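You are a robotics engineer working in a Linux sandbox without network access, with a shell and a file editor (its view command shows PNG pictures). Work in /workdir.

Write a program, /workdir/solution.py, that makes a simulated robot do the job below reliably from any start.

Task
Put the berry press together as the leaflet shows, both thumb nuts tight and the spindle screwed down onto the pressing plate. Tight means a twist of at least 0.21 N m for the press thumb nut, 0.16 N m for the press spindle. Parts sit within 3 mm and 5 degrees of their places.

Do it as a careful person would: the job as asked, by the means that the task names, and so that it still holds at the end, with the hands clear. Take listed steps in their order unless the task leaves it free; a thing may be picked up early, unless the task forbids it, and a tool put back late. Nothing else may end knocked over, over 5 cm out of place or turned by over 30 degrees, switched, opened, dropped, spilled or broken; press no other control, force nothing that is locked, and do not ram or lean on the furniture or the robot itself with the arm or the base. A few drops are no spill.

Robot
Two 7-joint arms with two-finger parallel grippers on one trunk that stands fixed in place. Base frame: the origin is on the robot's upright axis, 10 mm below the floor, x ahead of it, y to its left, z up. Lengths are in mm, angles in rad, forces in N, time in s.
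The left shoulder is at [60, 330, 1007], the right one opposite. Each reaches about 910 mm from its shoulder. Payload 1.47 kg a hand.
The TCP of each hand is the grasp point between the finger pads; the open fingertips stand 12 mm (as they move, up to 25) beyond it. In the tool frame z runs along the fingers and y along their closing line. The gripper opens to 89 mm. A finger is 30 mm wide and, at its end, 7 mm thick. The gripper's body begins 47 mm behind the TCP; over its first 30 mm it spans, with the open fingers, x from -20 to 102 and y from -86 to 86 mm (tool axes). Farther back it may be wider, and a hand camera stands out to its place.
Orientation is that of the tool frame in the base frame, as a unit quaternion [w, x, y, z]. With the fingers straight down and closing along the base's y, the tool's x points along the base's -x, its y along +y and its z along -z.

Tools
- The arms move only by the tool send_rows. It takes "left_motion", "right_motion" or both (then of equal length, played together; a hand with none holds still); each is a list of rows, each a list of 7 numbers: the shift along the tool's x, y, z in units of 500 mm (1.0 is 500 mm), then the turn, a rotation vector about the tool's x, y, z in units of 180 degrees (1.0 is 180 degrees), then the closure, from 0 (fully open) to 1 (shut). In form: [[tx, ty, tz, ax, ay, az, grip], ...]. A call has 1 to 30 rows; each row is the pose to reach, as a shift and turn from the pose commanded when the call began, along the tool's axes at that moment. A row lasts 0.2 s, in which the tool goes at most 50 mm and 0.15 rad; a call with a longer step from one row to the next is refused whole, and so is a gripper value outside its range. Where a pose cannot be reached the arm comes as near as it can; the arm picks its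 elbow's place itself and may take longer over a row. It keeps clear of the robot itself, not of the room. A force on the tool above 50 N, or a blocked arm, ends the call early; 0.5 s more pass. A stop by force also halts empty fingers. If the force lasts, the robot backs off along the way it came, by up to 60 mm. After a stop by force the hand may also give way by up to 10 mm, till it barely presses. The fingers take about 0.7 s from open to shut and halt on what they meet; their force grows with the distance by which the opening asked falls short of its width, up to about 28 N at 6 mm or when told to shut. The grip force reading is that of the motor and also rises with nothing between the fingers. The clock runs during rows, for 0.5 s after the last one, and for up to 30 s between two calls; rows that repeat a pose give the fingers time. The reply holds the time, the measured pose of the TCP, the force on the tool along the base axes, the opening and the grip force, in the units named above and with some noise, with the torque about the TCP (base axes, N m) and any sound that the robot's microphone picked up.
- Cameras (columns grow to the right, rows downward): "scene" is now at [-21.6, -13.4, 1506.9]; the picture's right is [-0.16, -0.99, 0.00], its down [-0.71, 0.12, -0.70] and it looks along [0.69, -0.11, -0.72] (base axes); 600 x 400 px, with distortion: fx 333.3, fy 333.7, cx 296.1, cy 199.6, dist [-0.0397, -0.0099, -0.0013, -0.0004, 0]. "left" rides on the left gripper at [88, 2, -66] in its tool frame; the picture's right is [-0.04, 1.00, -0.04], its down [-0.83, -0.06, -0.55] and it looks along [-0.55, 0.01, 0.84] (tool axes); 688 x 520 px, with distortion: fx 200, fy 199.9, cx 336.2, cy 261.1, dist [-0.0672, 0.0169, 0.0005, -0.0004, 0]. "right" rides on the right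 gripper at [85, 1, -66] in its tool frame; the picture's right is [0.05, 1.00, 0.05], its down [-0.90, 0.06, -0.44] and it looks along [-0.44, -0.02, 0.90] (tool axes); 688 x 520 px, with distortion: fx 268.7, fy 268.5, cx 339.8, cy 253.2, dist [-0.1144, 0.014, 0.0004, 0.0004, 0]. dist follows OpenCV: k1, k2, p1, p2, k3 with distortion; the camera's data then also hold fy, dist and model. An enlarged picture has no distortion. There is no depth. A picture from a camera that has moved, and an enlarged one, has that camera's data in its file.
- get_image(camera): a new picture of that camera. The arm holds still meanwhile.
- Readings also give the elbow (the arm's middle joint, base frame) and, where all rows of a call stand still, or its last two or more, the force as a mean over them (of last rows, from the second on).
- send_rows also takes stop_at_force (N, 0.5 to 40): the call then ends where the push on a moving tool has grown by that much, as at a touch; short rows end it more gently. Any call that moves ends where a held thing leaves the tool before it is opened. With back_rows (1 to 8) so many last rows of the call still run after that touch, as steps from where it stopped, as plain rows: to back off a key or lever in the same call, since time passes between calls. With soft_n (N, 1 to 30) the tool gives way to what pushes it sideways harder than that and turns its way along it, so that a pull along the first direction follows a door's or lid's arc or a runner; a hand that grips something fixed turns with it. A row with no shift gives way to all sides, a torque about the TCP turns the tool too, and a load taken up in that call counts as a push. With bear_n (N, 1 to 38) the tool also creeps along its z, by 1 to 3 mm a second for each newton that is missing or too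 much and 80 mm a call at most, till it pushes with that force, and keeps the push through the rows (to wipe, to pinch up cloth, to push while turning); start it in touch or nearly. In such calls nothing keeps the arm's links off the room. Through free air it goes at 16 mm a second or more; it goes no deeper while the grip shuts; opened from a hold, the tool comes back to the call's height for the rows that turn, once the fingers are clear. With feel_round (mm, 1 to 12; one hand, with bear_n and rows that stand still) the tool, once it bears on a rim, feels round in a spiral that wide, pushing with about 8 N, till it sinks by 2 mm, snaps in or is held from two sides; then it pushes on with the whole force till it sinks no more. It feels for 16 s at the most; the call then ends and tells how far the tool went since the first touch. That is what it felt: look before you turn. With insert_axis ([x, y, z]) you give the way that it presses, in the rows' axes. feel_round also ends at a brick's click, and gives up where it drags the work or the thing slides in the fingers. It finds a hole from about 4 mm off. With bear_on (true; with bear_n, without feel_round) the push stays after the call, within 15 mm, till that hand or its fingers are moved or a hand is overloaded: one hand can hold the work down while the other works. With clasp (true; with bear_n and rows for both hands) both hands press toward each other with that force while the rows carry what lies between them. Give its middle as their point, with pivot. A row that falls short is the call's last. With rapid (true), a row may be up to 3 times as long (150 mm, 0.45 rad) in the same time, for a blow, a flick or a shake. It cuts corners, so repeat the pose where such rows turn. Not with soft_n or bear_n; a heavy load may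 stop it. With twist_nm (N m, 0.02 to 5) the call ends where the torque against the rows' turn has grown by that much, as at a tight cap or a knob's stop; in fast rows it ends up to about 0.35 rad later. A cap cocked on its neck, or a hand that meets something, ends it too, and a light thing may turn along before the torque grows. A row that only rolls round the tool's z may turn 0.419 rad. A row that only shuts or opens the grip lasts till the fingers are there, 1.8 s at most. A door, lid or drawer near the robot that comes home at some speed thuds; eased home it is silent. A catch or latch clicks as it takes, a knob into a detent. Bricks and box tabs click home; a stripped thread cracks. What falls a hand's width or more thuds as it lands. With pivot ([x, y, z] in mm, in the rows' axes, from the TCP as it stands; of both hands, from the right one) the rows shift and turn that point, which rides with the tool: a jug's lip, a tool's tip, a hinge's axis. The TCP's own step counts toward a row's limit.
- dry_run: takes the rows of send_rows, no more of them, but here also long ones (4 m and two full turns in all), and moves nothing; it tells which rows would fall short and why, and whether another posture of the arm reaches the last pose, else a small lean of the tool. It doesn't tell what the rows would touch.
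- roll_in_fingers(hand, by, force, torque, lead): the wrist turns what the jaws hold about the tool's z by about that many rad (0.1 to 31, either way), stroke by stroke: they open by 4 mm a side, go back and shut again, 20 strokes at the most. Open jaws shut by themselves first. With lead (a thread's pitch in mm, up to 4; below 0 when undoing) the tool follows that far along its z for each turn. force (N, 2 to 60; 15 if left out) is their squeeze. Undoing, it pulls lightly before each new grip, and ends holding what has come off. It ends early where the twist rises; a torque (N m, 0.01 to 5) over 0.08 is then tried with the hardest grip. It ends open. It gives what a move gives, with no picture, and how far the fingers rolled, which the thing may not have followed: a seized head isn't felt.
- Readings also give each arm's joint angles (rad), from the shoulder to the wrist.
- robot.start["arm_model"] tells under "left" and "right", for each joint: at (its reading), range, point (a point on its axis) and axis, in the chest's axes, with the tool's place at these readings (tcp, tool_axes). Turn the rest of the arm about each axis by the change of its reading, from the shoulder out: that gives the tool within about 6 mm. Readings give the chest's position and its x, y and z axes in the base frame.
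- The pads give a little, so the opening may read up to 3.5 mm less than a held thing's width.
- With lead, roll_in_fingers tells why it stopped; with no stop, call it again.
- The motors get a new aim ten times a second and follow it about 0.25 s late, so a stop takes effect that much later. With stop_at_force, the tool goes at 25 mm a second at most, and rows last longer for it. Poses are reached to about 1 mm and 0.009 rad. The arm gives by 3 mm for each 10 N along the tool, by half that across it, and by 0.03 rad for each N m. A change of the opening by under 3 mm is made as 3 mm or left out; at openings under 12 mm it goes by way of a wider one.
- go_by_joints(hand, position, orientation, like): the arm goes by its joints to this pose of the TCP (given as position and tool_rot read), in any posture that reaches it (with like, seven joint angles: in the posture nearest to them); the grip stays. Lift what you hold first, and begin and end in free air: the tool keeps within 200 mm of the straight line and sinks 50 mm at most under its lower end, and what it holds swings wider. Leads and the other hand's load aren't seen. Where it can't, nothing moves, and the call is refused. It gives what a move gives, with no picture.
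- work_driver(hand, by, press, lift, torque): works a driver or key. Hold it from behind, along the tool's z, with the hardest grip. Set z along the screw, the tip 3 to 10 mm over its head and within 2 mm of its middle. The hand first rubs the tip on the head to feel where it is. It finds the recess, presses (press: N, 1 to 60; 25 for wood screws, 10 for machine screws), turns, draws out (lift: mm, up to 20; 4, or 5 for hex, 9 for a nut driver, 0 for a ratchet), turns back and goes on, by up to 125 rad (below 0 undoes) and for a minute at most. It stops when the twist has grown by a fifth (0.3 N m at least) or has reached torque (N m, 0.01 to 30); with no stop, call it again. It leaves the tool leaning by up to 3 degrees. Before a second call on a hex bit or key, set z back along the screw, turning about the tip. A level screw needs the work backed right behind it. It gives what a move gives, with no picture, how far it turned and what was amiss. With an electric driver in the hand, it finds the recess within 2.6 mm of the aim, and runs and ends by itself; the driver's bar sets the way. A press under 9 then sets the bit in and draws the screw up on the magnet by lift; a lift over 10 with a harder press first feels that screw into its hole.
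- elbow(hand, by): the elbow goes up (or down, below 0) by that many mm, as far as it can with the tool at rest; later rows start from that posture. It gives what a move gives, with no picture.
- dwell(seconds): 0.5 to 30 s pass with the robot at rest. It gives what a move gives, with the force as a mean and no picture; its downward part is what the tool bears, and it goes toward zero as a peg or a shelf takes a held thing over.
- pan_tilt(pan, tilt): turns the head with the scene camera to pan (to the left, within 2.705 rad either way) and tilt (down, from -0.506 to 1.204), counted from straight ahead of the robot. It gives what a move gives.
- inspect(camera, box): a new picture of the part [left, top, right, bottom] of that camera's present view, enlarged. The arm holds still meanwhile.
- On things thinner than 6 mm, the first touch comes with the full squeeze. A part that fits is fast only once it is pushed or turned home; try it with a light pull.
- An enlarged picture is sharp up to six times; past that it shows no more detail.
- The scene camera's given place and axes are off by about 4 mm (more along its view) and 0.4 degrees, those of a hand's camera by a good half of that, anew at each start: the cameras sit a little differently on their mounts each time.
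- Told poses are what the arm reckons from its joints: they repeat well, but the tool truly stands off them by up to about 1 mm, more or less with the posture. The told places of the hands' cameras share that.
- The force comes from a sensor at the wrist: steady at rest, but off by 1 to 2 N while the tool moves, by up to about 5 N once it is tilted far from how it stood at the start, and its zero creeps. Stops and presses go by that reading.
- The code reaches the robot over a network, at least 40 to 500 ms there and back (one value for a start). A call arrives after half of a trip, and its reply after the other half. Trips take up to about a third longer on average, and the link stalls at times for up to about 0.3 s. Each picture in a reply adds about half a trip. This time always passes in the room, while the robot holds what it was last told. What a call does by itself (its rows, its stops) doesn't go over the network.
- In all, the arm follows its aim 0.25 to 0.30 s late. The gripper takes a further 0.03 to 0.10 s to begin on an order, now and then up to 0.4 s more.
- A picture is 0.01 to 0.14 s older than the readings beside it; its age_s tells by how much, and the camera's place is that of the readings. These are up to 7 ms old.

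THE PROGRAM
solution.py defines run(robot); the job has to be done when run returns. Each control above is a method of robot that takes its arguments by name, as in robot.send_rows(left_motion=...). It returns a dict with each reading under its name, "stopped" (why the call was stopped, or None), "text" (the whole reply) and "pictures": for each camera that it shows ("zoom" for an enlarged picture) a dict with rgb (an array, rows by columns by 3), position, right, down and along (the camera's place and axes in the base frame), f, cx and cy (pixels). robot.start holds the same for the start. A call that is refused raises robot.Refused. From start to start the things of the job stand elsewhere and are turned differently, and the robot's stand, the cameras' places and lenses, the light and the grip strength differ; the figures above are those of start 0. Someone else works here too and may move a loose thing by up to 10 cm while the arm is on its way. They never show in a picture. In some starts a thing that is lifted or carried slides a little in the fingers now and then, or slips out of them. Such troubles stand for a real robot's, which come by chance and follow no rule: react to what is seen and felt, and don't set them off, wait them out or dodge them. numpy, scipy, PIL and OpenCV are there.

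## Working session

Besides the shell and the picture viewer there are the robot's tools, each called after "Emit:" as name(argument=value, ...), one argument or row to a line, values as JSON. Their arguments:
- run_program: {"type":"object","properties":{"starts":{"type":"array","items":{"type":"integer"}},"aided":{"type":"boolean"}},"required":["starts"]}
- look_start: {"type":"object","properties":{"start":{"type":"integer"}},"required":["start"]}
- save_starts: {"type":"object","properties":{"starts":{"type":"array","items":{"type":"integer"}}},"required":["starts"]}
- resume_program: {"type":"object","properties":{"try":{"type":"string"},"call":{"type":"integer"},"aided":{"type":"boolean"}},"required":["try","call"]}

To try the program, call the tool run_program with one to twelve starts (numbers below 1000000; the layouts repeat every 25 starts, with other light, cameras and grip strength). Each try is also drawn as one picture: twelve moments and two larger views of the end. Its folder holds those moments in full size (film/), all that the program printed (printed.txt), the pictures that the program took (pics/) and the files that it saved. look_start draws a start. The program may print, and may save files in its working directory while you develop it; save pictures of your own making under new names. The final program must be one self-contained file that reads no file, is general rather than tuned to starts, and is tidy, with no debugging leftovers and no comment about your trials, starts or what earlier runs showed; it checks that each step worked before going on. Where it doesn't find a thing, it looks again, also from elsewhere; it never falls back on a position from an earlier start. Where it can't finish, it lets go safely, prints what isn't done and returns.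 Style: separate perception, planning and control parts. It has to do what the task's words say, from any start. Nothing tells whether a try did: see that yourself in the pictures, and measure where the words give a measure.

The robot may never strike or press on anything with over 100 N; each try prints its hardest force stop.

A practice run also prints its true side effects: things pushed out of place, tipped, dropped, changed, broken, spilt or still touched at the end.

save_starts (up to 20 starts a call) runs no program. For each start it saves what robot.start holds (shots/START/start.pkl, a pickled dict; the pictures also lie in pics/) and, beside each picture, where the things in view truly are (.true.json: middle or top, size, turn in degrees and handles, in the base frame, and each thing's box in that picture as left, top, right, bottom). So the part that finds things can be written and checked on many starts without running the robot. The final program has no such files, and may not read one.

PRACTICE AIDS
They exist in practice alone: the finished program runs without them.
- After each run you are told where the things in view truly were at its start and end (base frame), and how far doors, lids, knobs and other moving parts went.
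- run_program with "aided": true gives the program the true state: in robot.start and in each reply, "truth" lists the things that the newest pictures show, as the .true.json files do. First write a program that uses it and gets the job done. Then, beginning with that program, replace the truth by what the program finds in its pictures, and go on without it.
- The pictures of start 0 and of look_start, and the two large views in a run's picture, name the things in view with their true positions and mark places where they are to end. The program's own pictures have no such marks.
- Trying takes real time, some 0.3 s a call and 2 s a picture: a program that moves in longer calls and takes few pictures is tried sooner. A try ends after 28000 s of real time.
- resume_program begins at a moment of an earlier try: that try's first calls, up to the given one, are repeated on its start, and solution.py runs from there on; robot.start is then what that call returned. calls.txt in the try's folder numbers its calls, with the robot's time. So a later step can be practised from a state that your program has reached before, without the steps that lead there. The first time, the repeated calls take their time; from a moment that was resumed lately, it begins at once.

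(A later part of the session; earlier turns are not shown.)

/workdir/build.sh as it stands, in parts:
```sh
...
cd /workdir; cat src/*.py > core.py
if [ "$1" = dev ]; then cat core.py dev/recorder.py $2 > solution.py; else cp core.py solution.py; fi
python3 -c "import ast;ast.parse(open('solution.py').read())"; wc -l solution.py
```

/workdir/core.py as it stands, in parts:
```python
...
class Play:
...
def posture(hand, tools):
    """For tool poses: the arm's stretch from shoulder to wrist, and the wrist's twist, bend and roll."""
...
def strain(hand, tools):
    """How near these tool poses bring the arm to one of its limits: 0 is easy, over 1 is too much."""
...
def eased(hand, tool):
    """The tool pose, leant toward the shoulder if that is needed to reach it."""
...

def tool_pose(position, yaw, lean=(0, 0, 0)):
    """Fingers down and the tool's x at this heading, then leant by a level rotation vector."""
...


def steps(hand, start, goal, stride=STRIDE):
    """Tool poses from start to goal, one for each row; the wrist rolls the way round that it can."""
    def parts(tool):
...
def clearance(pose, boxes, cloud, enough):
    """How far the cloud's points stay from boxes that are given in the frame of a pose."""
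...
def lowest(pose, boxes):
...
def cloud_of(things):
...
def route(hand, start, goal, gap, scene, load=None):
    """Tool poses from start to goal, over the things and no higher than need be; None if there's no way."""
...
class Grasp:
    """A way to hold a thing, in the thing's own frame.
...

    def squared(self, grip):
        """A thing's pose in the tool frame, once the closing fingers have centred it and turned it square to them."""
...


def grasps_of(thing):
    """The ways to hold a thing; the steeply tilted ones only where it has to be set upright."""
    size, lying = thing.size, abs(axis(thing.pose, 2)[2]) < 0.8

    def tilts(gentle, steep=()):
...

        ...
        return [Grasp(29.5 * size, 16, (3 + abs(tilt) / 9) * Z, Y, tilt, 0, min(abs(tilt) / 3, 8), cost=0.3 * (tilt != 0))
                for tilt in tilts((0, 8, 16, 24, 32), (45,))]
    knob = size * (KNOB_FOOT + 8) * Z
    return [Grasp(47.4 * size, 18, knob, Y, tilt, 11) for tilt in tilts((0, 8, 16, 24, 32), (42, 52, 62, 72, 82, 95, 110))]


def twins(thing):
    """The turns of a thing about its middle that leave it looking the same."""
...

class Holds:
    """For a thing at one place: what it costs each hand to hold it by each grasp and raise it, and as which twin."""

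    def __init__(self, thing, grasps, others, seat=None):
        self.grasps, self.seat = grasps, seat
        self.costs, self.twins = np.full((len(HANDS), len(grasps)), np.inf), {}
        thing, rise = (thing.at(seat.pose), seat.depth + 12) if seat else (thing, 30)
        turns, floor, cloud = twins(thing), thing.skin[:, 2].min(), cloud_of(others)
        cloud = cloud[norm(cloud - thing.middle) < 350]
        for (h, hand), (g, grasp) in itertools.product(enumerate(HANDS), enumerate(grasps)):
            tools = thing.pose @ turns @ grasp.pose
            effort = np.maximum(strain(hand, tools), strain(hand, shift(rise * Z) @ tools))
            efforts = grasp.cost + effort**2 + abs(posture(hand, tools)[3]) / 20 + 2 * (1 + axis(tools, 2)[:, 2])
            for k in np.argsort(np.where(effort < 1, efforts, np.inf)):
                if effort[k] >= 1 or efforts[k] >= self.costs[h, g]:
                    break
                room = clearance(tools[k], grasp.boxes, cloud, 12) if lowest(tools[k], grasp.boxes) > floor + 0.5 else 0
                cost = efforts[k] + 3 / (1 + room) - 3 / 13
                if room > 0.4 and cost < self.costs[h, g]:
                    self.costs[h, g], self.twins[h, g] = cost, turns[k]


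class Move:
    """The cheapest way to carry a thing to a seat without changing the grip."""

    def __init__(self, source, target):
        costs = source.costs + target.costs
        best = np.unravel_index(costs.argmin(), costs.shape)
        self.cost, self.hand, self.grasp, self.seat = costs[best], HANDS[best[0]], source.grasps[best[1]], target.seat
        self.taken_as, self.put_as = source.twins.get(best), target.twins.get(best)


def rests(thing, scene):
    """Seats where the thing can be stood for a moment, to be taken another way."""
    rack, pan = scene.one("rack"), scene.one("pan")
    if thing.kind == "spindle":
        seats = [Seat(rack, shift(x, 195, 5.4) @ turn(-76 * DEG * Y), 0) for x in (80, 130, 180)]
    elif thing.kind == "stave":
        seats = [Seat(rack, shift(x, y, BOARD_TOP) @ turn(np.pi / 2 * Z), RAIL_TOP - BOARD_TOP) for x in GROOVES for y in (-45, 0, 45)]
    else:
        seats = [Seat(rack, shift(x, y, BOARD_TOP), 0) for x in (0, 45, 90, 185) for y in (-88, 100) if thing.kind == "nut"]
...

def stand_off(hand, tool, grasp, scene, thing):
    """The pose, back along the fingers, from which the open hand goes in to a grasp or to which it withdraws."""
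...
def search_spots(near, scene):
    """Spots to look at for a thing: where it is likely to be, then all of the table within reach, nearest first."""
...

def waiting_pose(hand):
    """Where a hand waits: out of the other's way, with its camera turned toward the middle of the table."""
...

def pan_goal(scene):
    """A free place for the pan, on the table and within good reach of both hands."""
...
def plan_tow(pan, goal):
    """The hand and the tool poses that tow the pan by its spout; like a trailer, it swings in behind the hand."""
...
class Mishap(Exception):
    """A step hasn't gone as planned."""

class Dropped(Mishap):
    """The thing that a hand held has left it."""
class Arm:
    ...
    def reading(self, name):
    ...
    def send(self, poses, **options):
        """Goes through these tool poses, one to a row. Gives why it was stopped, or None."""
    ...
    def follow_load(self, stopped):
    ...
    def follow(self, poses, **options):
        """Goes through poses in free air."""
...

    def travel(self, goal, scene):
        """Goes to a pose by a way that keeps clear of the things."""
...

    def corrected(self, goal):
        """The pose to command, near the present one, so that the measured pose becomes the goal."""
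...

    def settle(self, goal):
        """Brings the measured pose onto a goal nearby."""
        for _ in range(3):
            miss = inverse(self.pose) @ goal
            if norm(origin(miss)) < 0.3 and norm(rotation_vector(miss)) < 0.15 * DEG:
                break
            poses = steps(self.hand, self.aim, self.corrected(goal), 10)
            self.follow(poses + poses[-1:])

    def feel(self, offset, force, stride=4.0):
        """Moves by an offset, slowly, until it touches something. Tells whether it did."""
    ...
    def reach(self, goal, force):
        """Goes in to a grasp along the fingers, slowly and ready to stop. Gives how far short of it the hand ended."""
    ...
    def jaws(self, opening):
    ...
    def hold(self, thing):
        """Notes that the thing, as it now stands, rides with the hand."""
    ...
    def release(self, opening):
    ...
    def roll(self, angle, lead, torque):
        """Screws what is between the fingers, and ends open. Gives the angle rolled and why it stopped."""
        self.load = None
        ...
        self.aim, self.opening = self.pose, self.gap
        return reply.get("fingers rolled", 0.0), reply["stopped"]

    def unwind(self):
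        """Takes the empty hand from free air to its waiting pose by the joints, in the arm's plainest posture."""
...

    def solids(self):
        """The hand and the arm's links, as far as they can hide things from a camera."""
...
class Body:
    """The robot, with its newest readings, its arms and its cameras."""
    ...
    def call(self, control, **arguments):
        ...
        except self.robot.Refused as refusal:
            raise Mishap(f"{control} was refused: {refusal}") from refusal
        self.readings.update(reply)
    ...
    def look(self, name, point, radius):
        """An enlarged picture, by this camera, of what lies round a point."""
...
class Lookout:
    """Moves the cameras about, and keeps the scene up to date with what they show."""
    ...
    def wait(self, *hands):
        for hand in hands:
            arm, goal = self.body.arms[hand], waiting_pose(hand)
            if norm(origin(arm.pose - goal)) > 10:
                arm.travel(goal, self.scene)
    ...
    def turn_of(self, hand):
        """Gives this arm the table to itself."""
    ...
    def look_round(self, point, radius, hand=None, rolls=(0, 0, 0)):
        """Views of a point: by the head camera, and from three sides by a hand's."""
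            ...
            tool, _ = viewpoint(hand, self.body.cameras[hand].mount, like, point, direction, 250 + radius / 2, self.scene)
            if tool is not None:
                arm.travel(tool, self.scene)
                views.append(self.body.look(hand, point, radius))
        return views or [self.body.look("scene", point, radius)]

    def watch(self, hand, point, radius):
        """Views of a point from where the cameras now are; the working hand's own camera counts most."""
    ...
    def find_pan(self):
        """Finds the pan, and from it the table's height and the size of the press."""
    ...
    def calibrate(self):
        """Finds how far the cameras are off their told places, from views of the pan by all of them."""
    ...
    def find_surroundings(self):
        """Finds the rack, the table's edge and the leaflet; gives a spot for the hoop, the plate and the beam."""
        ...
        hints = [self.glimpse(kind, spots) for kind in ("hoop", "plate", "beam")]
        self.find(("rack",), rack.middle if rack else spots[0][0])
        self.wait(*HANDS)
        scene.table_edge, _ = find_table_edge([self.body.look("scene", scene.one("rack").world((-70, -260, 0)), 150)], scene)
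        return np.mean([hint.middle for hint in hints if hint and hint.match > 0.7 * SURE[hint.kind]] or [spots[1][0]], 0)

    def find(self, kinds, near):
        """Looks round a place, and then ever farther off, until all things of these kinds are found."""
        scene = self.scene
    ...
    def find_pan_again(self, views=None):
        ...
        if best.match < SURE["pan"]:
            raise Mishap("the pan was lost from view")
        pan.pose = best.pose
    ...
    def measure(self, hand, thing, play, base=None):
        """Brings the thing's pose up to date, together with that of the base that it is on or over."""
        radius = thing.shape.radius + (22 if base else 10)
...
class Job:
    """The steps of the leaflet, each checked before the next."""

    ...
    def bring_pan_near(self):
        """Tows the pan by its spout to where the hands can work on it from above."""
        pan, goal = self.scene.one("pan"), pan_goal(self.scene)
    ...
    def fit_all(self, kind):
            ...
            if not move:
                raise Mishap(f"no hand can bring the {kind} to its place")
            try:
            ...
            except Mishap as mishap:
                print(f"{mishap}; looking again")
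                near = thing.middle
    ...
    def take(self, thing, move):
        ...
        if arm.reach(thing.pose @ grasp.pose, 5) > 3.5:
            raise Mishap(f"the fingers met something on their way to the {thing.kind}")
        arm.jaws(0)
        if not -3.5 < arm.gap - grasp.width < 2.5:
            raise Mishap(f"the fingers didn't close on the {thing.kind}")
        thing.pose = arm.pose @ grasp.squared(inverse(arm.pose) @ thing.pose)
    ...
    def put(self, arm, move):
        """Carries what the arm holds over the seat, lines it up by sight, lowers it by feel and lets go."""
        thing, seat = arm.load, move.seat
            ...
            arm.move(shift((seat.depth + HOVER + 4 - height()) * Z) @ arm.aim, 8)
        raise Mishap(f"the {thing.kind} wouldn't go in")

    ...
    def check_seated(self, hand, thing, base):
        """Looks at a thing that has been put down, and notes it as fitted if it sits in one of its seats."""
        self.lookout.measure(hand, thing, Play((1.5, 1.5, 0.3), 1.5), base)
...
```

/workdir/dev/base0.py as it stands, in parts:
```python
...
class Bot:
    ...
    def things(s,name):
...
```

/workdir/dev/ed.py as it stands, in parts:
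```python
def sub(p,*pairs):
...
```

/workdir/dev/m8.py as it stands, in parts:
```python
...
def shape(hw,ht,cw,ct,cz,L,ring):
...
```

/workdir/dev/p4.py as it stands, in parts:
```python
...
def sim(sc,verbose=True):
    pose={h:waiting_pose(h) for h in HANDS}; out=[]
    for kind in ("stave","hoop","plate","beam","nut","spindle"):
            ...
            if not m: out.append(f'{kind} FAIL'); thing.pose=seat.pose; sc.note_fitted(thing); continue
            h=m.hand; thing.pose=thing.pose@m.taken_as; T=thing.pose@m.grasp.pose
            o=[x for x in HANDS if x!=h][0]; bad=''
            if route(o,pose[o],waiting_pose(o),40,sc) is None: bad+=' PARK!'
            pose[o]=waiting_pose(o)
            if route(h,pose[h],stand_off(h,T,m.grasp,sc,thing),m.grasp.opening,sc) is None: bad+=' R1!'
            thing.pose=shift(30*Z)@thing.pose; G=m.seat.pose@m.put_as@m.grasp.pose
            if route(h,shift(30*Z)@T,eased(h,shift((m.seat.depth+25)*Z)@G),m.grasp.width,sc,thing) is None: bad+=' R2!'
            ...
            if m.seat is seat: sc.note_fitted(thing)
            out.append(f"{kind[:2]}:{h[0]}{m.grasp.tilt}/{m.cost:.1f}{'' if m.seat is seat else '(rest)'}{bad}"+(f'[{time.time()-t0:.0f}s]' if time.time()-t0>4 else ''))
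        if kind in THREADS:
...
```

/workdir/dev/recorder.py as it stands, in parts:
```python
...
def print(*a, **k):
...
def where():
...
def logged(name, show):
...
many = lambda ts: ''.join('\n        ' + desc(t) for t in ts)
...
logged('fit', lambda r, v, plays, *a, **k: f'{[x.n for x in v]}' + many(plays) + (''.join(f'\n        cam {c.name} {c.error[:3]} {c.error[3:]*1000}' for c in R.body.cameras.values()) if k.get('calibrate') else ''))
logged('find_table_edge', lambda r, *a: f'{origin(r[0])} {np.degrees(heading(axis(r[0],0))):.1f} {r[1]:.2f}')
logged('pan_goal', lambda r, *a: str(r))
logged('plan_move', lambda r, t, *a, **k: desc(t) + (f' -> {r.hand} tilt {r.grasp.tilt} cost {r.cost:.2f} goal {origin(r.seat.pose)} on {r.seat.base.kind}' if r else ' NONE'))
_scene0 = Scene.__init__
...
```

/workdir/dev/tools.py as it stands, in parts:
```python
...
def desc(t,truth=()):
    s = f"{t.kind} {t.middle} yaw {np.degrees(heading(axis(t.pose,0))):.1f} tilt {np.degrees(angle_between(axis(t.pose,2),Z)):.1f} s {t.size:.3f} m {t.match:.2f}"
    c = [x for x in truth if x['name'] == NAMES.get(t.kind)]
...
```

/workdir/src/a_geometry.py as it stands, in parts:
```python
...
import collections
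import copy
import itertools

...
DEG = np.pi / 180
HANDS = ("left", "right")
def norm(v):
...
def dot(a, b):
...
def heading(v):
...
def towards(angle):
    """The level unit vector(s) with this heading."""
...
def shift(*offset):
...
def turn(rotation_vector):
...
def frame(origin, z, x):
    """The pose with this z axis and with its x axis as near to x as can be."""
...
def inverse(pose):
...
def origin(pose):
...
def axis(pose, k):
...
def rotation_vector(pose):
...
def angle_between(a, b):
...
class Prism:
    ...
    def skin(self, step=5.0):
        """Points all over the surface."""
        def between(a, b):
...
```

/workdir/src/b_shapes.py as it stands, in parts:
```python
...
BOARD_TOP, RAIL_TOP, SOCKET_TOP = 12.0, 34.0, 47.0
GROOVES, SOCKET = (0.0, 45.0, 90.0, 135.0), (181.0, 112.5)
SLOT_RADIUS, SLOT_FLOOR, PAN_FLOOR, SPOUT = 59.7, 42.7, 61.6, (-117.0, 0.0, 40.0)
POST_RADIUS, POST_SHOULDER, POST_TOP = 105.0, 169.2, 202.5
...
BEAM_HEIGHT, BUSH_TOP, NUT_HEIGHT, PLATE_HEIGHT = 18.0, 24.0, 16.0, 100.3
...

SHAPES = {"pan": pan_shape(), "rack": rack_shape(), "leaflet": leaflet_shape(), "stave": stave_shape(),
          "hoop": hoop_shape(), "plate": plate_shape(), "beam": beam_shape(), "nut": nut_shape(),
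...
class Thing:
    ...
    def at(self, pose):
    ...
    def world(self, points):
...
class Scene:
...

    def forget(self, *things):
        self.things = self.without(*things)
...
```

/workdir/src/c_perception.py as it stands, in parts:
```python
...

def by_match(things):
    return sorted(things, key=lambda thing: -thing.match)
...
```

```bash
cd /workdir && python3 - <<'EOF'
exec(open('/workdir/dev/ed.py').read())
sub('src/d_planning.py',
("""    def squared(self, grip):""","""    def turned(self, twin):
        grasp = copy.copy(self)
        grasp.pose = twin @ self.pose
        return grasp

    def squared(self, grip):"""),
("size, lying = thing.size, abs(axis(thing.pose, 2)[2]) < 0.8","size, lying = thing.size, lean_of(thing) > 36 * DEG"),
("""                for tilt in tilts((0, 8, 16, 24, 32), (45,))]
""","""                for tilt in tilts((0, 8, 16, 24, 32), (40, 50))] + [
            Grasp(29.5 * size, 16, (size * NUT_HEIGHT - 1.5) * Z, Y, tilt, 0, 15 * (160 < abs(tilt) < 180))
            for tilt in tilts((), (120, 135, 150, 168, 180))]
"""),
("""class Holds:
""",'''def lean_of(thing):
    """How far the thing is from standing the right way up."""
    return angle_between(axis(thing.pose @ twins(thing), 2), Z).min()


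class Holds:
'''))
between('src/d_planning.py','class Holds:','def stand_off','''class Holds:
    """For a thing where it is, or in a seat: what it costs each hand to hold and raise it by each grasp, and as which twin."""

    def __init__(self, thing, grasps, others, scene, seat=None):
        self.grasps, self.seat = grasps, seat
        self.costs, self.twins = np.full((len(HANDS), len(grasps)), np.inf), {}
        thing, rise = (thing.at(seat.pose), seat.depth + 12) if seat else (thing, 30)
        loose = [other for other in others if other in scene.loose()]
        if seat and any(overlap(thing.at(shift(height * Z) @ thing.pose), loose) > 0 for height in (0, rise)):
            return
        turns, cloud = twins(thing), cloud_of(others)
        floor, cloud = min(thing.skin[:, 2].min(), scene.table + 2 * BOARD_TOP), cloud[norm(cloud - thing.middle) < 350]
        for (h, hand), (g, grasp) in itertools.product(enumerate(HANDS), enumerate(grasps)):
            tools = thing.pose @ turns @ grasp.pose
            effort = np.maximum(strain(hand, tools), strain(hand, shift(rise * Z) @ tools))
            efforts = effort**2 + abs(posture(hand, tools)[3]) / 20 + 2 * (1 + axis(tools, 2)[:, 2])
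            efforts += grasp.cost + scene.setbacks[thing.kind, hand, grasp.tilt] / 2
            for k in np.argsort(np.where(effort < 1, efforts, np.inf)):
                if effort[k] >= 1 or efforts[k] >= self.costs[h, g]:
                    break
                room = clearance(tools[k], grasp.boxes, cloud, 12) if lowest(tools[k], grasp.boxes) > floor + 0.5 else 0
                cost = efforts[k] + 3 / (1 + room) - 3 / 13
                if room > 0.4 and cost < self.costs[h, g]:
                    self.costs[h, g], self.twins[h, g] = cost, turns[k]

    def cost_to(self, target):
        return (self.costs + target.costs).min()

    def move_to(self, target):
        """The cheapest way to carry the thing to the target's seat without changing the grip."""
        best = np.unravel_index((self.costs + target.costs).argmin(), self.costs.shape)
        taken_as, put_as = self.twins[best], target.twins[best]
        return Move(HANDS[best[0]], self.grasps[best[1]].turned(taken_as), target.seat, put_as @ inverse(taken_as))


Move = collections.namedtuple("Move", "hand grasp seat twin")


def rests(thing, scene):
    """Seats where the thing can be left for a moment, to be taken another way."""
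    rack, quarter = scene.one("rack"), np.pi / 2
    if thing.kind == "stave":
        seats = [Seat(rack, shift(x, y, BOARD_TOP) @ turn(quarter * Z), RAIL_TOP - BOARD_TOP) for x in GROOVES for y in (-45, 0, 45)]
    elif thing.kind == "nut":
        on_rails = [(NUT_HEIGHT, 2 * quarter), (13.7, quarter), (13.7, -quarter)] * int(lean_of(thing) > 100 * DEG)
        seats = [Seat(rack, shift(x, 115, BOARD_TOP), 0) for x in GROOVES[:3]]
        seats += [Seat(rack, shift(x, 0, RAIL_TOP + z) @ turn(tilt * X), 0) for x in GROOVES[:2] for z, tilt in on_rails]
    elif thing.kind == "spindle":
        seats = [Seat(rack, shift(*SOCKET, BOARD_TOP), SOCKET_TOP - BOARD_TOP)]
        seats += [Seat(rack, shift(x, 195, 5.4) @ turn(-76 * DEG * Y), 0) for x in (100, 150)]
    else:
        seats = [Seat(rack, shift(np.mean(GROOVES), 0, RAIL_TOP), 0)]
    return [seat for seat in seats if overlap(thing.at(seat.pose), scene.without(thing, rack)) < -4]


def plan_move(thing, seat, scene):
    """The next move that brings the thing to its seat, or to a rest from which it can get there; None if there's none."""
    others, grasps = scene.without(thing), grasps_of(thing)
    source, target = Holds(thing, grasps, others, scene), Holds(thing, grasps, others, scene, seat)
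    to_go = {target: 0}
    if source.cost_to(target) > 6:
        stops = [Holds(thing, grasps, others, scene, rest) for rest in rests(thing, scene)]
        for stop in stops * 3:
            to_go[stop] = 1 + min(stop.cost_to(later) + cost for later, cost in to_go.items())
    best = min(to_go, key=lambda stop: source.cost_to(stop) + to_go[stop])
    return source.move_to(best) if np.isfinite(source.cost_to(best) + to_go[best]) else None


def pair_up(things, seats, scene):
    """Shares like things out among their seats; gives the pairs, those with a seat that is hard to get at first."""
    grasps, placed = grasps_of(things[0].at(seats[0].pose)), {seat: things[0].at(seat.pose) for seat in seats}
    sources = [Holds(thing, grasps, scene.without(thing), scene) for thing in things]
    targets = [Holds(things[0], grasps, scene.without(*things) + [placed[other] for other in seats if other is not seat], scene, seat)
               for seat in seats]
    costs = np.array([[min(source.cost_to(target), 12) for target in targets] for source in sources])
    pairs = sorted(zip(*linear_sum_assignment(costs)), key=lambda pair: (costs[pair] >= 12, -targets[pair[1]].costs.min()))
    return [(things[row], seats[column]) for row, column in pairs]


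def screwing_pose(thing):
    """The hand, the tool pose and the grasp for turning a nut or the spindle about its upright axis."""
    grasp = next(grasp for grasp in grasps_of(thing) if grasp.tilt == 0)
    position = origin(thing.pose @ grasp.pose) + 3 * Z
    tools = {hand: tool_pose(position, heading(position - SHOULDER[hand])) for hand in HANDS}
    hand = min(HANDS, key=lambda hand: posture(hand, tools[hand])[0])
    return hand, tools[hand], grasp


''')
between('src/d_planning.py','def waiting_pose','def pan_goal','''def waiting_pose(hand, scene):
    """Where a hand waits: out of the other's way, with its camera turned toward where the press is built."""
    side, middle = np.sign(SHOULDER[hand][1]), np.mean([pan.middle[1] for pan in scene.all("pan")] or [0])
    position = np.array([400, side * max(500, side * middle + 370), 1077])
    away = heading(position - (580, middle, 0))
    return tool_pose(position, away, 28 * DEG * towards(away + np.pi / 2))


''')
sub('src/b_shapes.py',("""    def forget(self""","""    def loose(self, *kinds):
        \"\"\"The parts, of these kinds or of any, that aren't in the press yet.\"\"\"
        return [thing for thing in self.things if thing.kind in (kinds or PARTS) and thing not in self.fitted]

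    def forget(self"""),
("""SHAPES = {""","""PARTS = ("stave", "hoop", "plate", "beam", "nut", "spindle")  # in the leaflet's order
SHAPES = {"""))

between('src/e_control.py','    def travel','    def corrected','''    def go(self, goal, scene):
        \"\"\"Goes to a pose by a way that keeps clear of the things. Gives why it was stopped, or None.\"\"\"
        poses = route(self.hand, self.aim, goal, max(self.gap, self.opening), scene, self.load)
        return self.send(poses) if poses else "it has no clear way"

    def travel(self, goal, scene):
        \"\"\"Like go; if that fails or winds the arm up, it starts afresh from the waiting pose.\"\"\"
        if self.go(goal, scene) or self.wound_up():
            self.send(steps(self.hand, self.aim, eased(self.hand, aloft(self.aim)), 15))
            self.go(waiting_pose(self.hand, scene), scene)
            self.unwind(aloft(waiting_pose(self.hand, scene)))
            self.unwind(eased(self.hand, aloft(goal)))
            stopped = self.go(goal, scene)
            if stopped:
                raise Mishap(f"the {self.hand} arm was stopped: {stopped}")

''')
between('src/e_control.py','    def settle','    def feel','''    def settle(self, goal):
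        \"\"\"Brings the measured pose onto a goal nearby, as closely as the joints' steps allow.\"\"\"
        for close_enough in (0.5, 0.8, 1.2):
            miss = inverse(self.pose) @ goal
            if max(norm(origin(miss)), 150 * norm(rotation_vector(miss))) < close_enough:
                break
            poses = steps(self.hand, self.aim, self.corrected(goal), 5)
            self.follow(poses + poses[-1:], stop_at_force=8)

''')
between('src/e_control.py','    def unwind','    def solids','''    def shoulder_turn(self, tool):
        \"\"\"The first joint's angle with which the upper arm faces this tool pose.\"\"\"
        return float(-np.sign(SHOULDER[self.hand][1]) * heading(origin(tool) - SHOULDER[self.hand]))

    def wound_up(self):
        \"\"\"Whether the shoulder or the wrist has flipped over, so that a joint would soon come to its end.\"\"\"
        joints = self.reading("joint angles")
        return joints[5] < 0.1 or (abs(joints[0] - self.shoulder_turn(self.pose)) > 1.7 and abs(joints[1]) > 0.5)

    def unwind(self, goal):
        \"\"\"Goes from free air to free air by the joints, into the arm's plainest posture, if the arm can.\"\"\"
        orientation = np.roll(Rotation.from_matrix(goal[:3, :3]).as_quat(), 1).tolist()
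        with contextlib.suppress(Refusal):
            reply = self.body.call("go_by_joints", hand=self.hand, position=origin(goal).tolist(), orientation=orientation,
                                   like=[self.shoulder_turn(goal), 0, 0, 1.7, 0, 1.4, 0])
            self.aim = self.pose
            self.follow_load(reply["stopped"])

''')
sub('src/e_control.py',('''class Dropped(Mishap):''','''class Refusal(Mishap):
    """The robot has refused a call."""


class Dropped(Mishap):'''),('raise Mishap(f"{control} was refused','raise Refusal(f"{control} was refused'))
sub('src/a_geometry.py',("import copy\n","import contextlib\nimport copy\n"))
sub('src/d_planning.py',('''def tool_pose(''','''def aloft(tool):
    """The tool pose, raised to where the hand and its load are over all things."""
    return shift(max(1130 - tool[2, 3], 0) * Z) @ tool


def tool_pose('''))
EOF
cat > /tmp/job_tail.py <<'EOF'
    def find(self, kinds, near, fallen=False, looks=None):
        """Looks round a place, and then ever farther off, until all things of these kinds are found."""
        scene = self.scene
        for spot in search_spots(near, scene)[:looks]:
            if not any(map(scene.lacks, kinds)):
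                break
            views = self.look_round(spot, 175)
            if fallen:
                self.wait(*HANDS)
                views.append(self.body.look("scene", spot, 175))
                self.review(views, scene.loose())
            for kind in filter(scene.lacks, kinds):
                found = search(views, scene, kind, spot, 160, scene.lacks(kind), fallen)
                scene.things += [thing for thing in found if thing.match > SURE[kind]]

    def review(self, views, things):
        """Forgets those of the things that the views should show in their places, but don't."""
        for thing in things:
            again = thing.at(thing.pose)
            fit(views, {again: Play(2, 2)}, self.scene.without(thing))
            if again.seen > 100 and not is_there(again):
                self.scene.forget(thing)

    def find_pan_again(self):
        """Finds the pan near where it is thought to be. Gives the views."""
        scene, pan = self.scene, self.scene.one("pan")
        for hand in sorted(HANDS, key=lambda hand: norm(pan.middle - SHOULDER[hand])):
            views = self.look_round(pan.middle, 160, hand)
            turned = [pan.at(pan.pose @ turn(angle * DEG * Z)) for angle in range(-39, 40, 3)]
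            found = [pan.at(pan.pose)] + first(6, sweep(views, turned, 110))
            for guess in found:
                riders = [thing.at(guess.pose @ pose) for thing, pose in scene.fitted.items()]
                fit(views, {guess: resting_play(guess, 4)}, riders + scene.without(pan, *scene.fitted))
            best = by_match(found)[0]
            if best.match > SURE["pan"]:
                pan.pose = best.pose
                scene.follow_pan()
                return views
        raise Mishap("the pan was lost from view")

    def measure(self, hand, thing, play, base=None, poses=()):
        """Brings the thing's pose up to date, together with that of the base that it is on or over."""
        views = self.watch(hand, thing.middle - 10 * Z, thing.shape.radius + (25 if base else 10))
        plays = {thing: play, **({base: Play((2, 2, 0.1), (0.02, 0.02, 0.7))} if base else {})}
        refit(views, thing, plays, self.scene.without(*plays), poses)
        if base not in self.scene.fitted and thing not in self.scene.fitted:
            self.scene.follow_pan()
        for measured in plays:
            if not is_there(measured):
                raise Mishap(f"the {measured.kind} isn't where it should be")

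    def measure_held(self, arm, base):
        """Measures how a thing sits between the fingers, where it may have slid or turned."""
        tool, slides = arm.pose, np.arange(-12, 13, 2)
        turns = np.array([turn(angle * DEG * Y) for angle in range(-20, 21, 2)])
        poses = np.vstack([tool @ shift(x, 0, z) @ turns @ arm.grip for x in slides for z in slides])
        self.measure(arm.hand, arm.load, Play((2, 0.15, 2), (0.3, 2, 0.3), axes=tool), base, poses)
        arm.hold(arm.load)


PUSH = {"stave": 6, "hoop": 6, "plate": 5, "beam": 7, "nut": 3, "spindle": 4}  # N
THREADS = {"nut": (1.25, 0.28), "spindle": (3.7, 0.23)}  # pitch, and the twist to reach in N m
TIGHT_HEIGHT = {"nut": POST_SHOULDER + BEAM_HEIGHT, "spindle": PAN_FLOOR + PLATE_HEIGHT}


class Job:
    """The steps of the leaflet, each checked before the next."""

    def __init__(self, robot):
        self.body, self.scene = Body(robot), Scene()
        self.lookout = Lookout(self.body, self.scene)
        self.lost_at, self.tight = {}, []

    def survey(self):
        """Finds the pan, brings it within reach, and finds the parts."""
        lookout, scene = self.lookout, self.scene
        for hand, arm in self.body.arms.items():
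            arm.unwind(waiting_pose(hand, scene))
        lookout.find_pan()
        lookout.find(("hoop", "plate", "beam"), lookout.find_surroundings(), looks=5)
        self.bring_pan_near()
        lookout.calibrate()
        rack = scene.one("rack")
        scene.forget(rack)
        lookout.find(("rack", "stave"), rack.world((80, 10, 0)), looks=4)
        scene.things += [rack] * scene.lacks("rack")
        lookout.find(("spindle", "nut"), rack.world((100, 180, 0)), looks=4)

    def bring_pan_near(self):
        """Tows the pan by its spout to where the hands can work on it from above."""
        pan, goal = self.scene.one("pan"), pan_goal(self.scene)
        for _ in range(4):
            if dot(origin(pan.pose) - goal, axis(pan.pose, 0)) < 20:
                return
            hand, poses = plan_tow(pan, goal)
            arm = self.lookout.turn_of(hand)
            arm.opening = 50
            arm.travel(poses[0] @ shift(-50 * Z), self.scene)
            if arm.reach(poses[0], 8) < 5:
                arm.jaws(0)
                if abs(arm.gap - 23.5 * pan.size) < 4:
                    lifted = [shift(7 * Z) @ pose for pose in poses[:1] * 3 + poses]
                    arm.send(lifted + [shift(5 * Z + 2 * axis(poses[-1], 0)) @ poses[-1]])
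                    moved = arm.pose @ inverse(poses[0]) @ pan.pose
                    pan.pose = frame((*origin(moved)[:2], self.scene.table), Z, axis(moved, 0))
                    self.scene.follow_pan()
                arm.jaws(50)
            arm.move(arm.aim @ shift(-60 * Z))
            self.lookout.find_pan_again()

    def to_do(self, kind):
        """What is still to be done with the things of this kind, in words; None if nothing is."""
        fitted = [thing for thing in self.scene.fitted if thing.kind == kind]
        missing = len(self.scene.loose(kind)) + self.scene.lacks(kind)
        if missing:
            return f"{missing} x {kind} not in place"
        return f"{kind} not tight" if kind in THREADS and any(thing not in self.tight for thing in fitted) else None

    def do_step(self, kind):
        """Does one step of the leaflet: brings all things of a kind to their seats and, if they have a thread, tightens them."""
        for _ in range(2 * len(self.scene.seats(kind)) + 12):
            if not self.to_do(kind):
                return
            slack = [thing for thing in self.scene.fitted if thing.kind in THREADS and thing not in self.tight]
            thing, move = (slack[0], None) if slack else self.next_move(kind)
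            hand = move.hand if move else screwing_pose(thing)[0]
            try:
                self.carry(thing, move) if move else self.screw_down(thing)
            except Mishap as mishap:
                print(f"{mishap}; looking again")
                if move and not isinstance(mishap, Dropped):
                    self.scene.setbacks[kind, hand, move.grasp.tilt] += 1
                self.recover(self.body.arms[hand], thing)
        raise Mishap(f"too many tries with the {kind}")

    def next_move(self, kind):
        """The thing of this kind to carry next, and how; it looks for more of them if it has to."""
        scene = self.scene
        for looks in (0, 4, None):
            self.lookout.find((kind,), self.lost_at.get(kind, scene.one("rack").middle), True, looks)
            for thing, seat in pair_up(scene.loose(kind), scene.free_seats(kind), scene) if scene.loose(kind) else ():
                move = plan_move(thing, seat, scene)
                if move:
                    return thing, move
        raise Mishap(f"no hand can bring the {kind} to its place" if scene.loose(kind) else f"the {kind} was not found")

    def carry(self, thing, move):
        """Takes the thing to the move's seat; if that can't be done, it goes back to where it was."""
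        arm, rack = self.lookout.turn_of(move.hand), self.scene.one("rack")
        self.take(arm, thing, move.grasp)
        relative = inverse(rack.pose) @ thing.pose
        home = Seat(rack, shift(origin(relative) * (1 / rack.size - 1)) @ relative, RAIL_TOP - BOARD_TOP)
        try:
            arm.move(shift(30 * Z) @ arm.aim, 8)
            self.put(arm, move)
        except Mishap:
            if arm.load:
                self.put(arm, move._replace(seat=home, twin=np.eye(4)), by_sight=False)
            raise
        self.check_seated(arm.hand, thing, move.seat.base)

    def take(self, arm, thing, grasp):
        """Looks at the thing once more, and grips it."""
        arm.opening = grasp.opening
        arm.travel(stand_off(arm.hand, thing.pose @ grasp.pose, grasp, self.scene, thing), self.scene)
        self.lookout.measure(arm.hand, thing, resting_play(thing, 2))
        if arm.reach(thing.pose @ grasp.pose, 5) > 3.5:
            raise Mishap(f"the fingers met something on their way to the {thing.kind}")
        arm.jaws(0)
        if not -3.5 < arm.gap - grasp.width < 2.5:
            self.scene.ghosts += [thing] * (arm.gap < 3)
            raise Mishap(f"the fingers didn't close on the {thing.kind}")
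        thing.pose = arm.pose @ grasp.squared(inverse(arm.pose) @ thing.pose)
        arm.hold(thing)

    def put(self, arm, move, by_sight=True):
        """Carries what the arm holds over the seat, lines it up by sight, lowers it by feel and lets go."""
        thing, seat = arm.load, move.seat

        def tool(over_rim, aside=(0, 0, 0)):
            return shift((seat.depth + over_rim) * Z + aside) @ seat.pose @ move.twin @ inverse(arm.grip)

        def height():
            return thing.middle[2] - thing.at(seat.pose).middle[2]

        arm.travel(eased(arm.hand, tool(28)), self.scene)
        for aside in np.vstack([np.zeros((2, 3)), 1.3 * towards(np.array([0, 2, 1, 3]) * np.pi / 2)]):
            if by_sight:
                arm.send(steps(arm.hand, arm.aim, tool(11), 5), stop_at_force=PUSH[thing.kind])
                self.lookout.measure_held(arm, seat.base)
            arm.settle(tool(4, aside))
            for _ in range(3):
                touched = arm.feel(-(max(height(), -2) + 5) * Z, PUSH[thing.kind], 3)
                if touched and not 2 < height() < seat.depth - 3:
                    break
            if not by_sight or (touched and height() < (np.clip(seat.depth / 2, 2.5, 5) if seat.depth else 5)):
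                self.let_go(arm, thing, move.grasp)
                return
            arm.move(shift((seat.depth + 11 - height()) * Z) @ arm.aim, 8)
        raise Mishap(f"the {thing.kind} wouldn't go in")

    def let_go(self, arm, thing, grasp):
        arm.release(grasp.opening)
        arm.move(stand_off(arm.hand, arm.aim, grasp, self.scene, thing), 10)

    def check_seated(self, hand, thing, base):
        """Looks at a thing that has been put down, and notes it as fitted if it sits in one of its seats."""
        heights = np.array([shift(rise * Z) @ thing.pose for rise in range(-20, 21, 2)])
        self.lookout.measure(hand, thing, Play((1.5, 1.5, 0.7), 1.5), base, heights)
        for seat in self.scene.free_seats(thing.kind):
            offset = thing.middle - thing.at(seat.pose).middle
            if norm(offset[:2]) < 3 and offset[2] < 3 and lean_of(thing) < 5 * DEG:
                self.scene.note_fitted(thing)

    def screw_down(self, thing):
        """Turns a nut or the spindle until it is tight, and sees that it has gone all the way down."""
        hand, tool, grasp = screwing_pose(thing)
        arm = self.lookout.turn_of(hand)
        arm.opening = grasp.opening
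        arm.travel(eased(hand, shift(30 * Z) @ tool), self.scene)
        if arm.reach(tool, 4) > 3.5:
            raise Mishap(f"the fingers met something on their way to the {thing.kind}")
        stopped = next(filter(None, (arm.roll(25, *THREADS[thing.kind]) for _ in range(6))), "it turns on and on")
        thing.pose = shift(0, 0, arm.pose[2, 3] - tool[2, 3]) @ thing.pose
        self.let_go(arm, thing, grasp)
        poses = np.array([thing.pose @ shift(rise * Z) @ turn(roll * DEG * Z) for rise in range(-10, 21, 2) for roll in range(0, 60, 6)])
        self.lookout.measure(hand, thing, Play((1, 1, 2), (1, 1, 5)), self.scene.one("beam"), poses)
        self.scene.note_fitted(thing)
        if "torque asked for" not in stopped:
            raise Mishap(f"the {thing.kind} isn't tight: {stopped}")
        if self.scene.one("pan").local(origin(thing.pose))[2] > TIGHT_HEIGHT[thing.kind] + 3:
            raise Mishap(f"the {thing.kind} has stuck on its way down")
        self.tight.append(thing)

    def get_clear(self, arm):
        """Sets down what the hand may still hold, opens it, and draws it back."""
        if arm.load:
            with contextlib.suppress(Dropped):
                arm.feel((self.scene.table - arm.load.skin[:, 2].min()) * Z, 4, 5)
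        arm.release(max(arm.opening, min(arm.gap + 12, WIDEST)))
        arm.send(steps(arm.hand, arm.aim, eased(arm.hand, arm.aim @ shift(-40 * Z)), 10))

    def recover(self, arm, thing):
        """After a mishap with a thing: gets the hand clear, and sees anew how the press and the thing stand."""
        scene = self.scene
        self.get_clear(arm)
        self.lost_at[thing.kind] = thing.middle
        if norm((thing.middle - scene.one("pan").middle)[:2]) < 170:
            self.lookout.review(self.lookout.find_pan_again(), list(scene.fitted))
            self.bring_pan_near()
        if thing not in scene.fitted:
            scene.forget(thing)
            self.lookout.find((thing.kind,), thing.middle, True, 1)

    def check_press(self):
        """With the hands clear, looks whether all parts are still in their places."""
        self.lookout.review(self.lookout.find_pan_again(), list(self.scene.fitted))
        self.lookout.wait(*HANDS)

    def give_up(self):
        for hand, arm in self.body.arms.items():
            with contextlib.suppress(Mishap):
                self.get_clear(arm)
                self.lookout.wait(hand)


def run(robot):
    job = Job(robot)
    try:
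        job.survey()
        for kind in PARTS:
            job.do_step(kind)
        job.check_press()
    except Mishap as mishap:
        print(f"Stopping: {mishap}")
        job.give_up()
    left = list(filter(None, map(job.to_do, PARTS)))
    print(f"Not done: {', '.join(left)}" if left else "The press is together, with the nuts and the spindle tight.")
EOF
python3 - <<'EOF'
exec(open('/workdir/dev/ed.py').read())
between('src/f_job.py','    def find(self, kinds',None,open('/tmp/job_tail.py').read())
sub('src/f_job.py',("arm, goal = self.body.arms[hand], waiting_pose(hand)\n            if norm(origin(arm.pose - goal)) > 10:","arm, goal = self.body.arms[hand], waiting_pose(hand, self.scene)\n            if norm(origin(arm.pose - goal)) > 15 or angle_between(axis(arm.pose, 0), axis(goal, 0)) > 5 * DEG:"),
("""        self.find(("rack",), rack.middle if rack else spots[0][0])
""","""        self.find(("rack",), rack.middle if rack else spots[0][0])
        if scene.lacks("rack"):
            raise Mishap("the staves' rack was not found")
"""),
("""            if tool is not None:
                arm.travel(tool, self.scene)
                views.append(self.body.look(hand, point, radius))
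""","""            if tool is not None:
                with contextlib.suppress(Mishap):
                    arm.travel(tool, self.scene)
                    views.append(self.body.look(hand, point, radius))
"""))
sub('src/c_perception.py',('''def by_match(''','''def is_there(thing):
    """Whether a thing that was known has been seen again well enough."""
    return thing.match > 0.7 * SURE[thing.kind] * thing.seen / (thing.seen + 10)


def by_match('''))
sub('src/e_control.py',('Gives the angle rolled and why it stopped.','Gives why it stopped early, or None.'),('return reply.get("fingers rolled", 0.0), reply["stopped"]','return reply["stopped"]'))
sub('dev/recorder.py',("f' -> {r.hand} tilt {r.grasp.tilt} cost {r.cost:.2f} goal","f' -> {r.hand} tilt {r.grasp.tilt} w {r.grasp.width:.0f} goal"),
("logged('find_table_edge'","logged('refit', lambda r, v, t, plays, *a, **k: f'{[x.n for x in v]}' + many(plays))\nlogged('find_table_edge'"),
(" m {t.match:.2f}\""," m {t.match:.2f}/{t.seen}\""))
sub('dev/tools.py',(" m {t.match:.2f}\""," m {t.match:.2f}/{t.seen}\""))
sub('dev/p4.py',("waiting_pose(h)","waiting_pose(h,sc)"),("waiting_pose(o)","waiting_pose(o,sc)"),("thing.pose=thing.pose@m.taken_as; ",""),("m.put_as","m.twin"),("/{m.cost:.1f}",""))
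EOF
./build.sh dev; python3 -m pyflakes core.py 2>/dev/null; cd dev; python3 p4.py | grep -v err
```

```text
1822 solution.py
../runs/019_start0
st:l21 st:l0 st:l7 st:l7 st:l7 st:r7 st:l0 st:r0 ho:r0 pl:r8 be:r0 nu:l0 nu:l24 screw r523 screw l621 sp:l32 screw r589
8
../runs/019_start10
st:l7 st:l0 st:l7 st:l0 st:l0 st:r14 st:l0 st:r0 ho:r0 pl:r0 be:r0 nu:l0 nu:r16 screw l563 screw r537 sp:l72 screw r580
8
../runs/019_start11
st:r14 st:r0 st:r0 st:l14 st:r7 st:r0 st:r0 st:r0 ho:r0 pl:r0 be:r0 nu:l16 nu:r8 screw r454 screw r541 sp:r-16 screw r513
9
../runs/019_start3
st:l0 st:r0 st:r0 st:r7 st:r0 st:r0 st:l7 st:r0 ho:r0 pl:r0 be:r0 nu:r24 nu:l8 screw r550 screw r472 sp:l32 screw r525
8
../runs/019_start5
st:l0 st:r0 st:r14 st:r0 st:l7 st:r0 st:r0 st:r30(rest) st:r0 ho:r0 pl:r0 be:r0 nu:l16 nu:l24 screw r429 screw r556 sp:l-52 screw r509
8
../runs/017_start1
st:l7 st:l0 st:l0 st:l0 st:l0 st:r0 st:l0(rest) st:l14 st:r0 ho:r0 pl:r8 be:r0 nu:l0 nu:l16 screw r513 screw l603 sp:l95 screw r579
10
```

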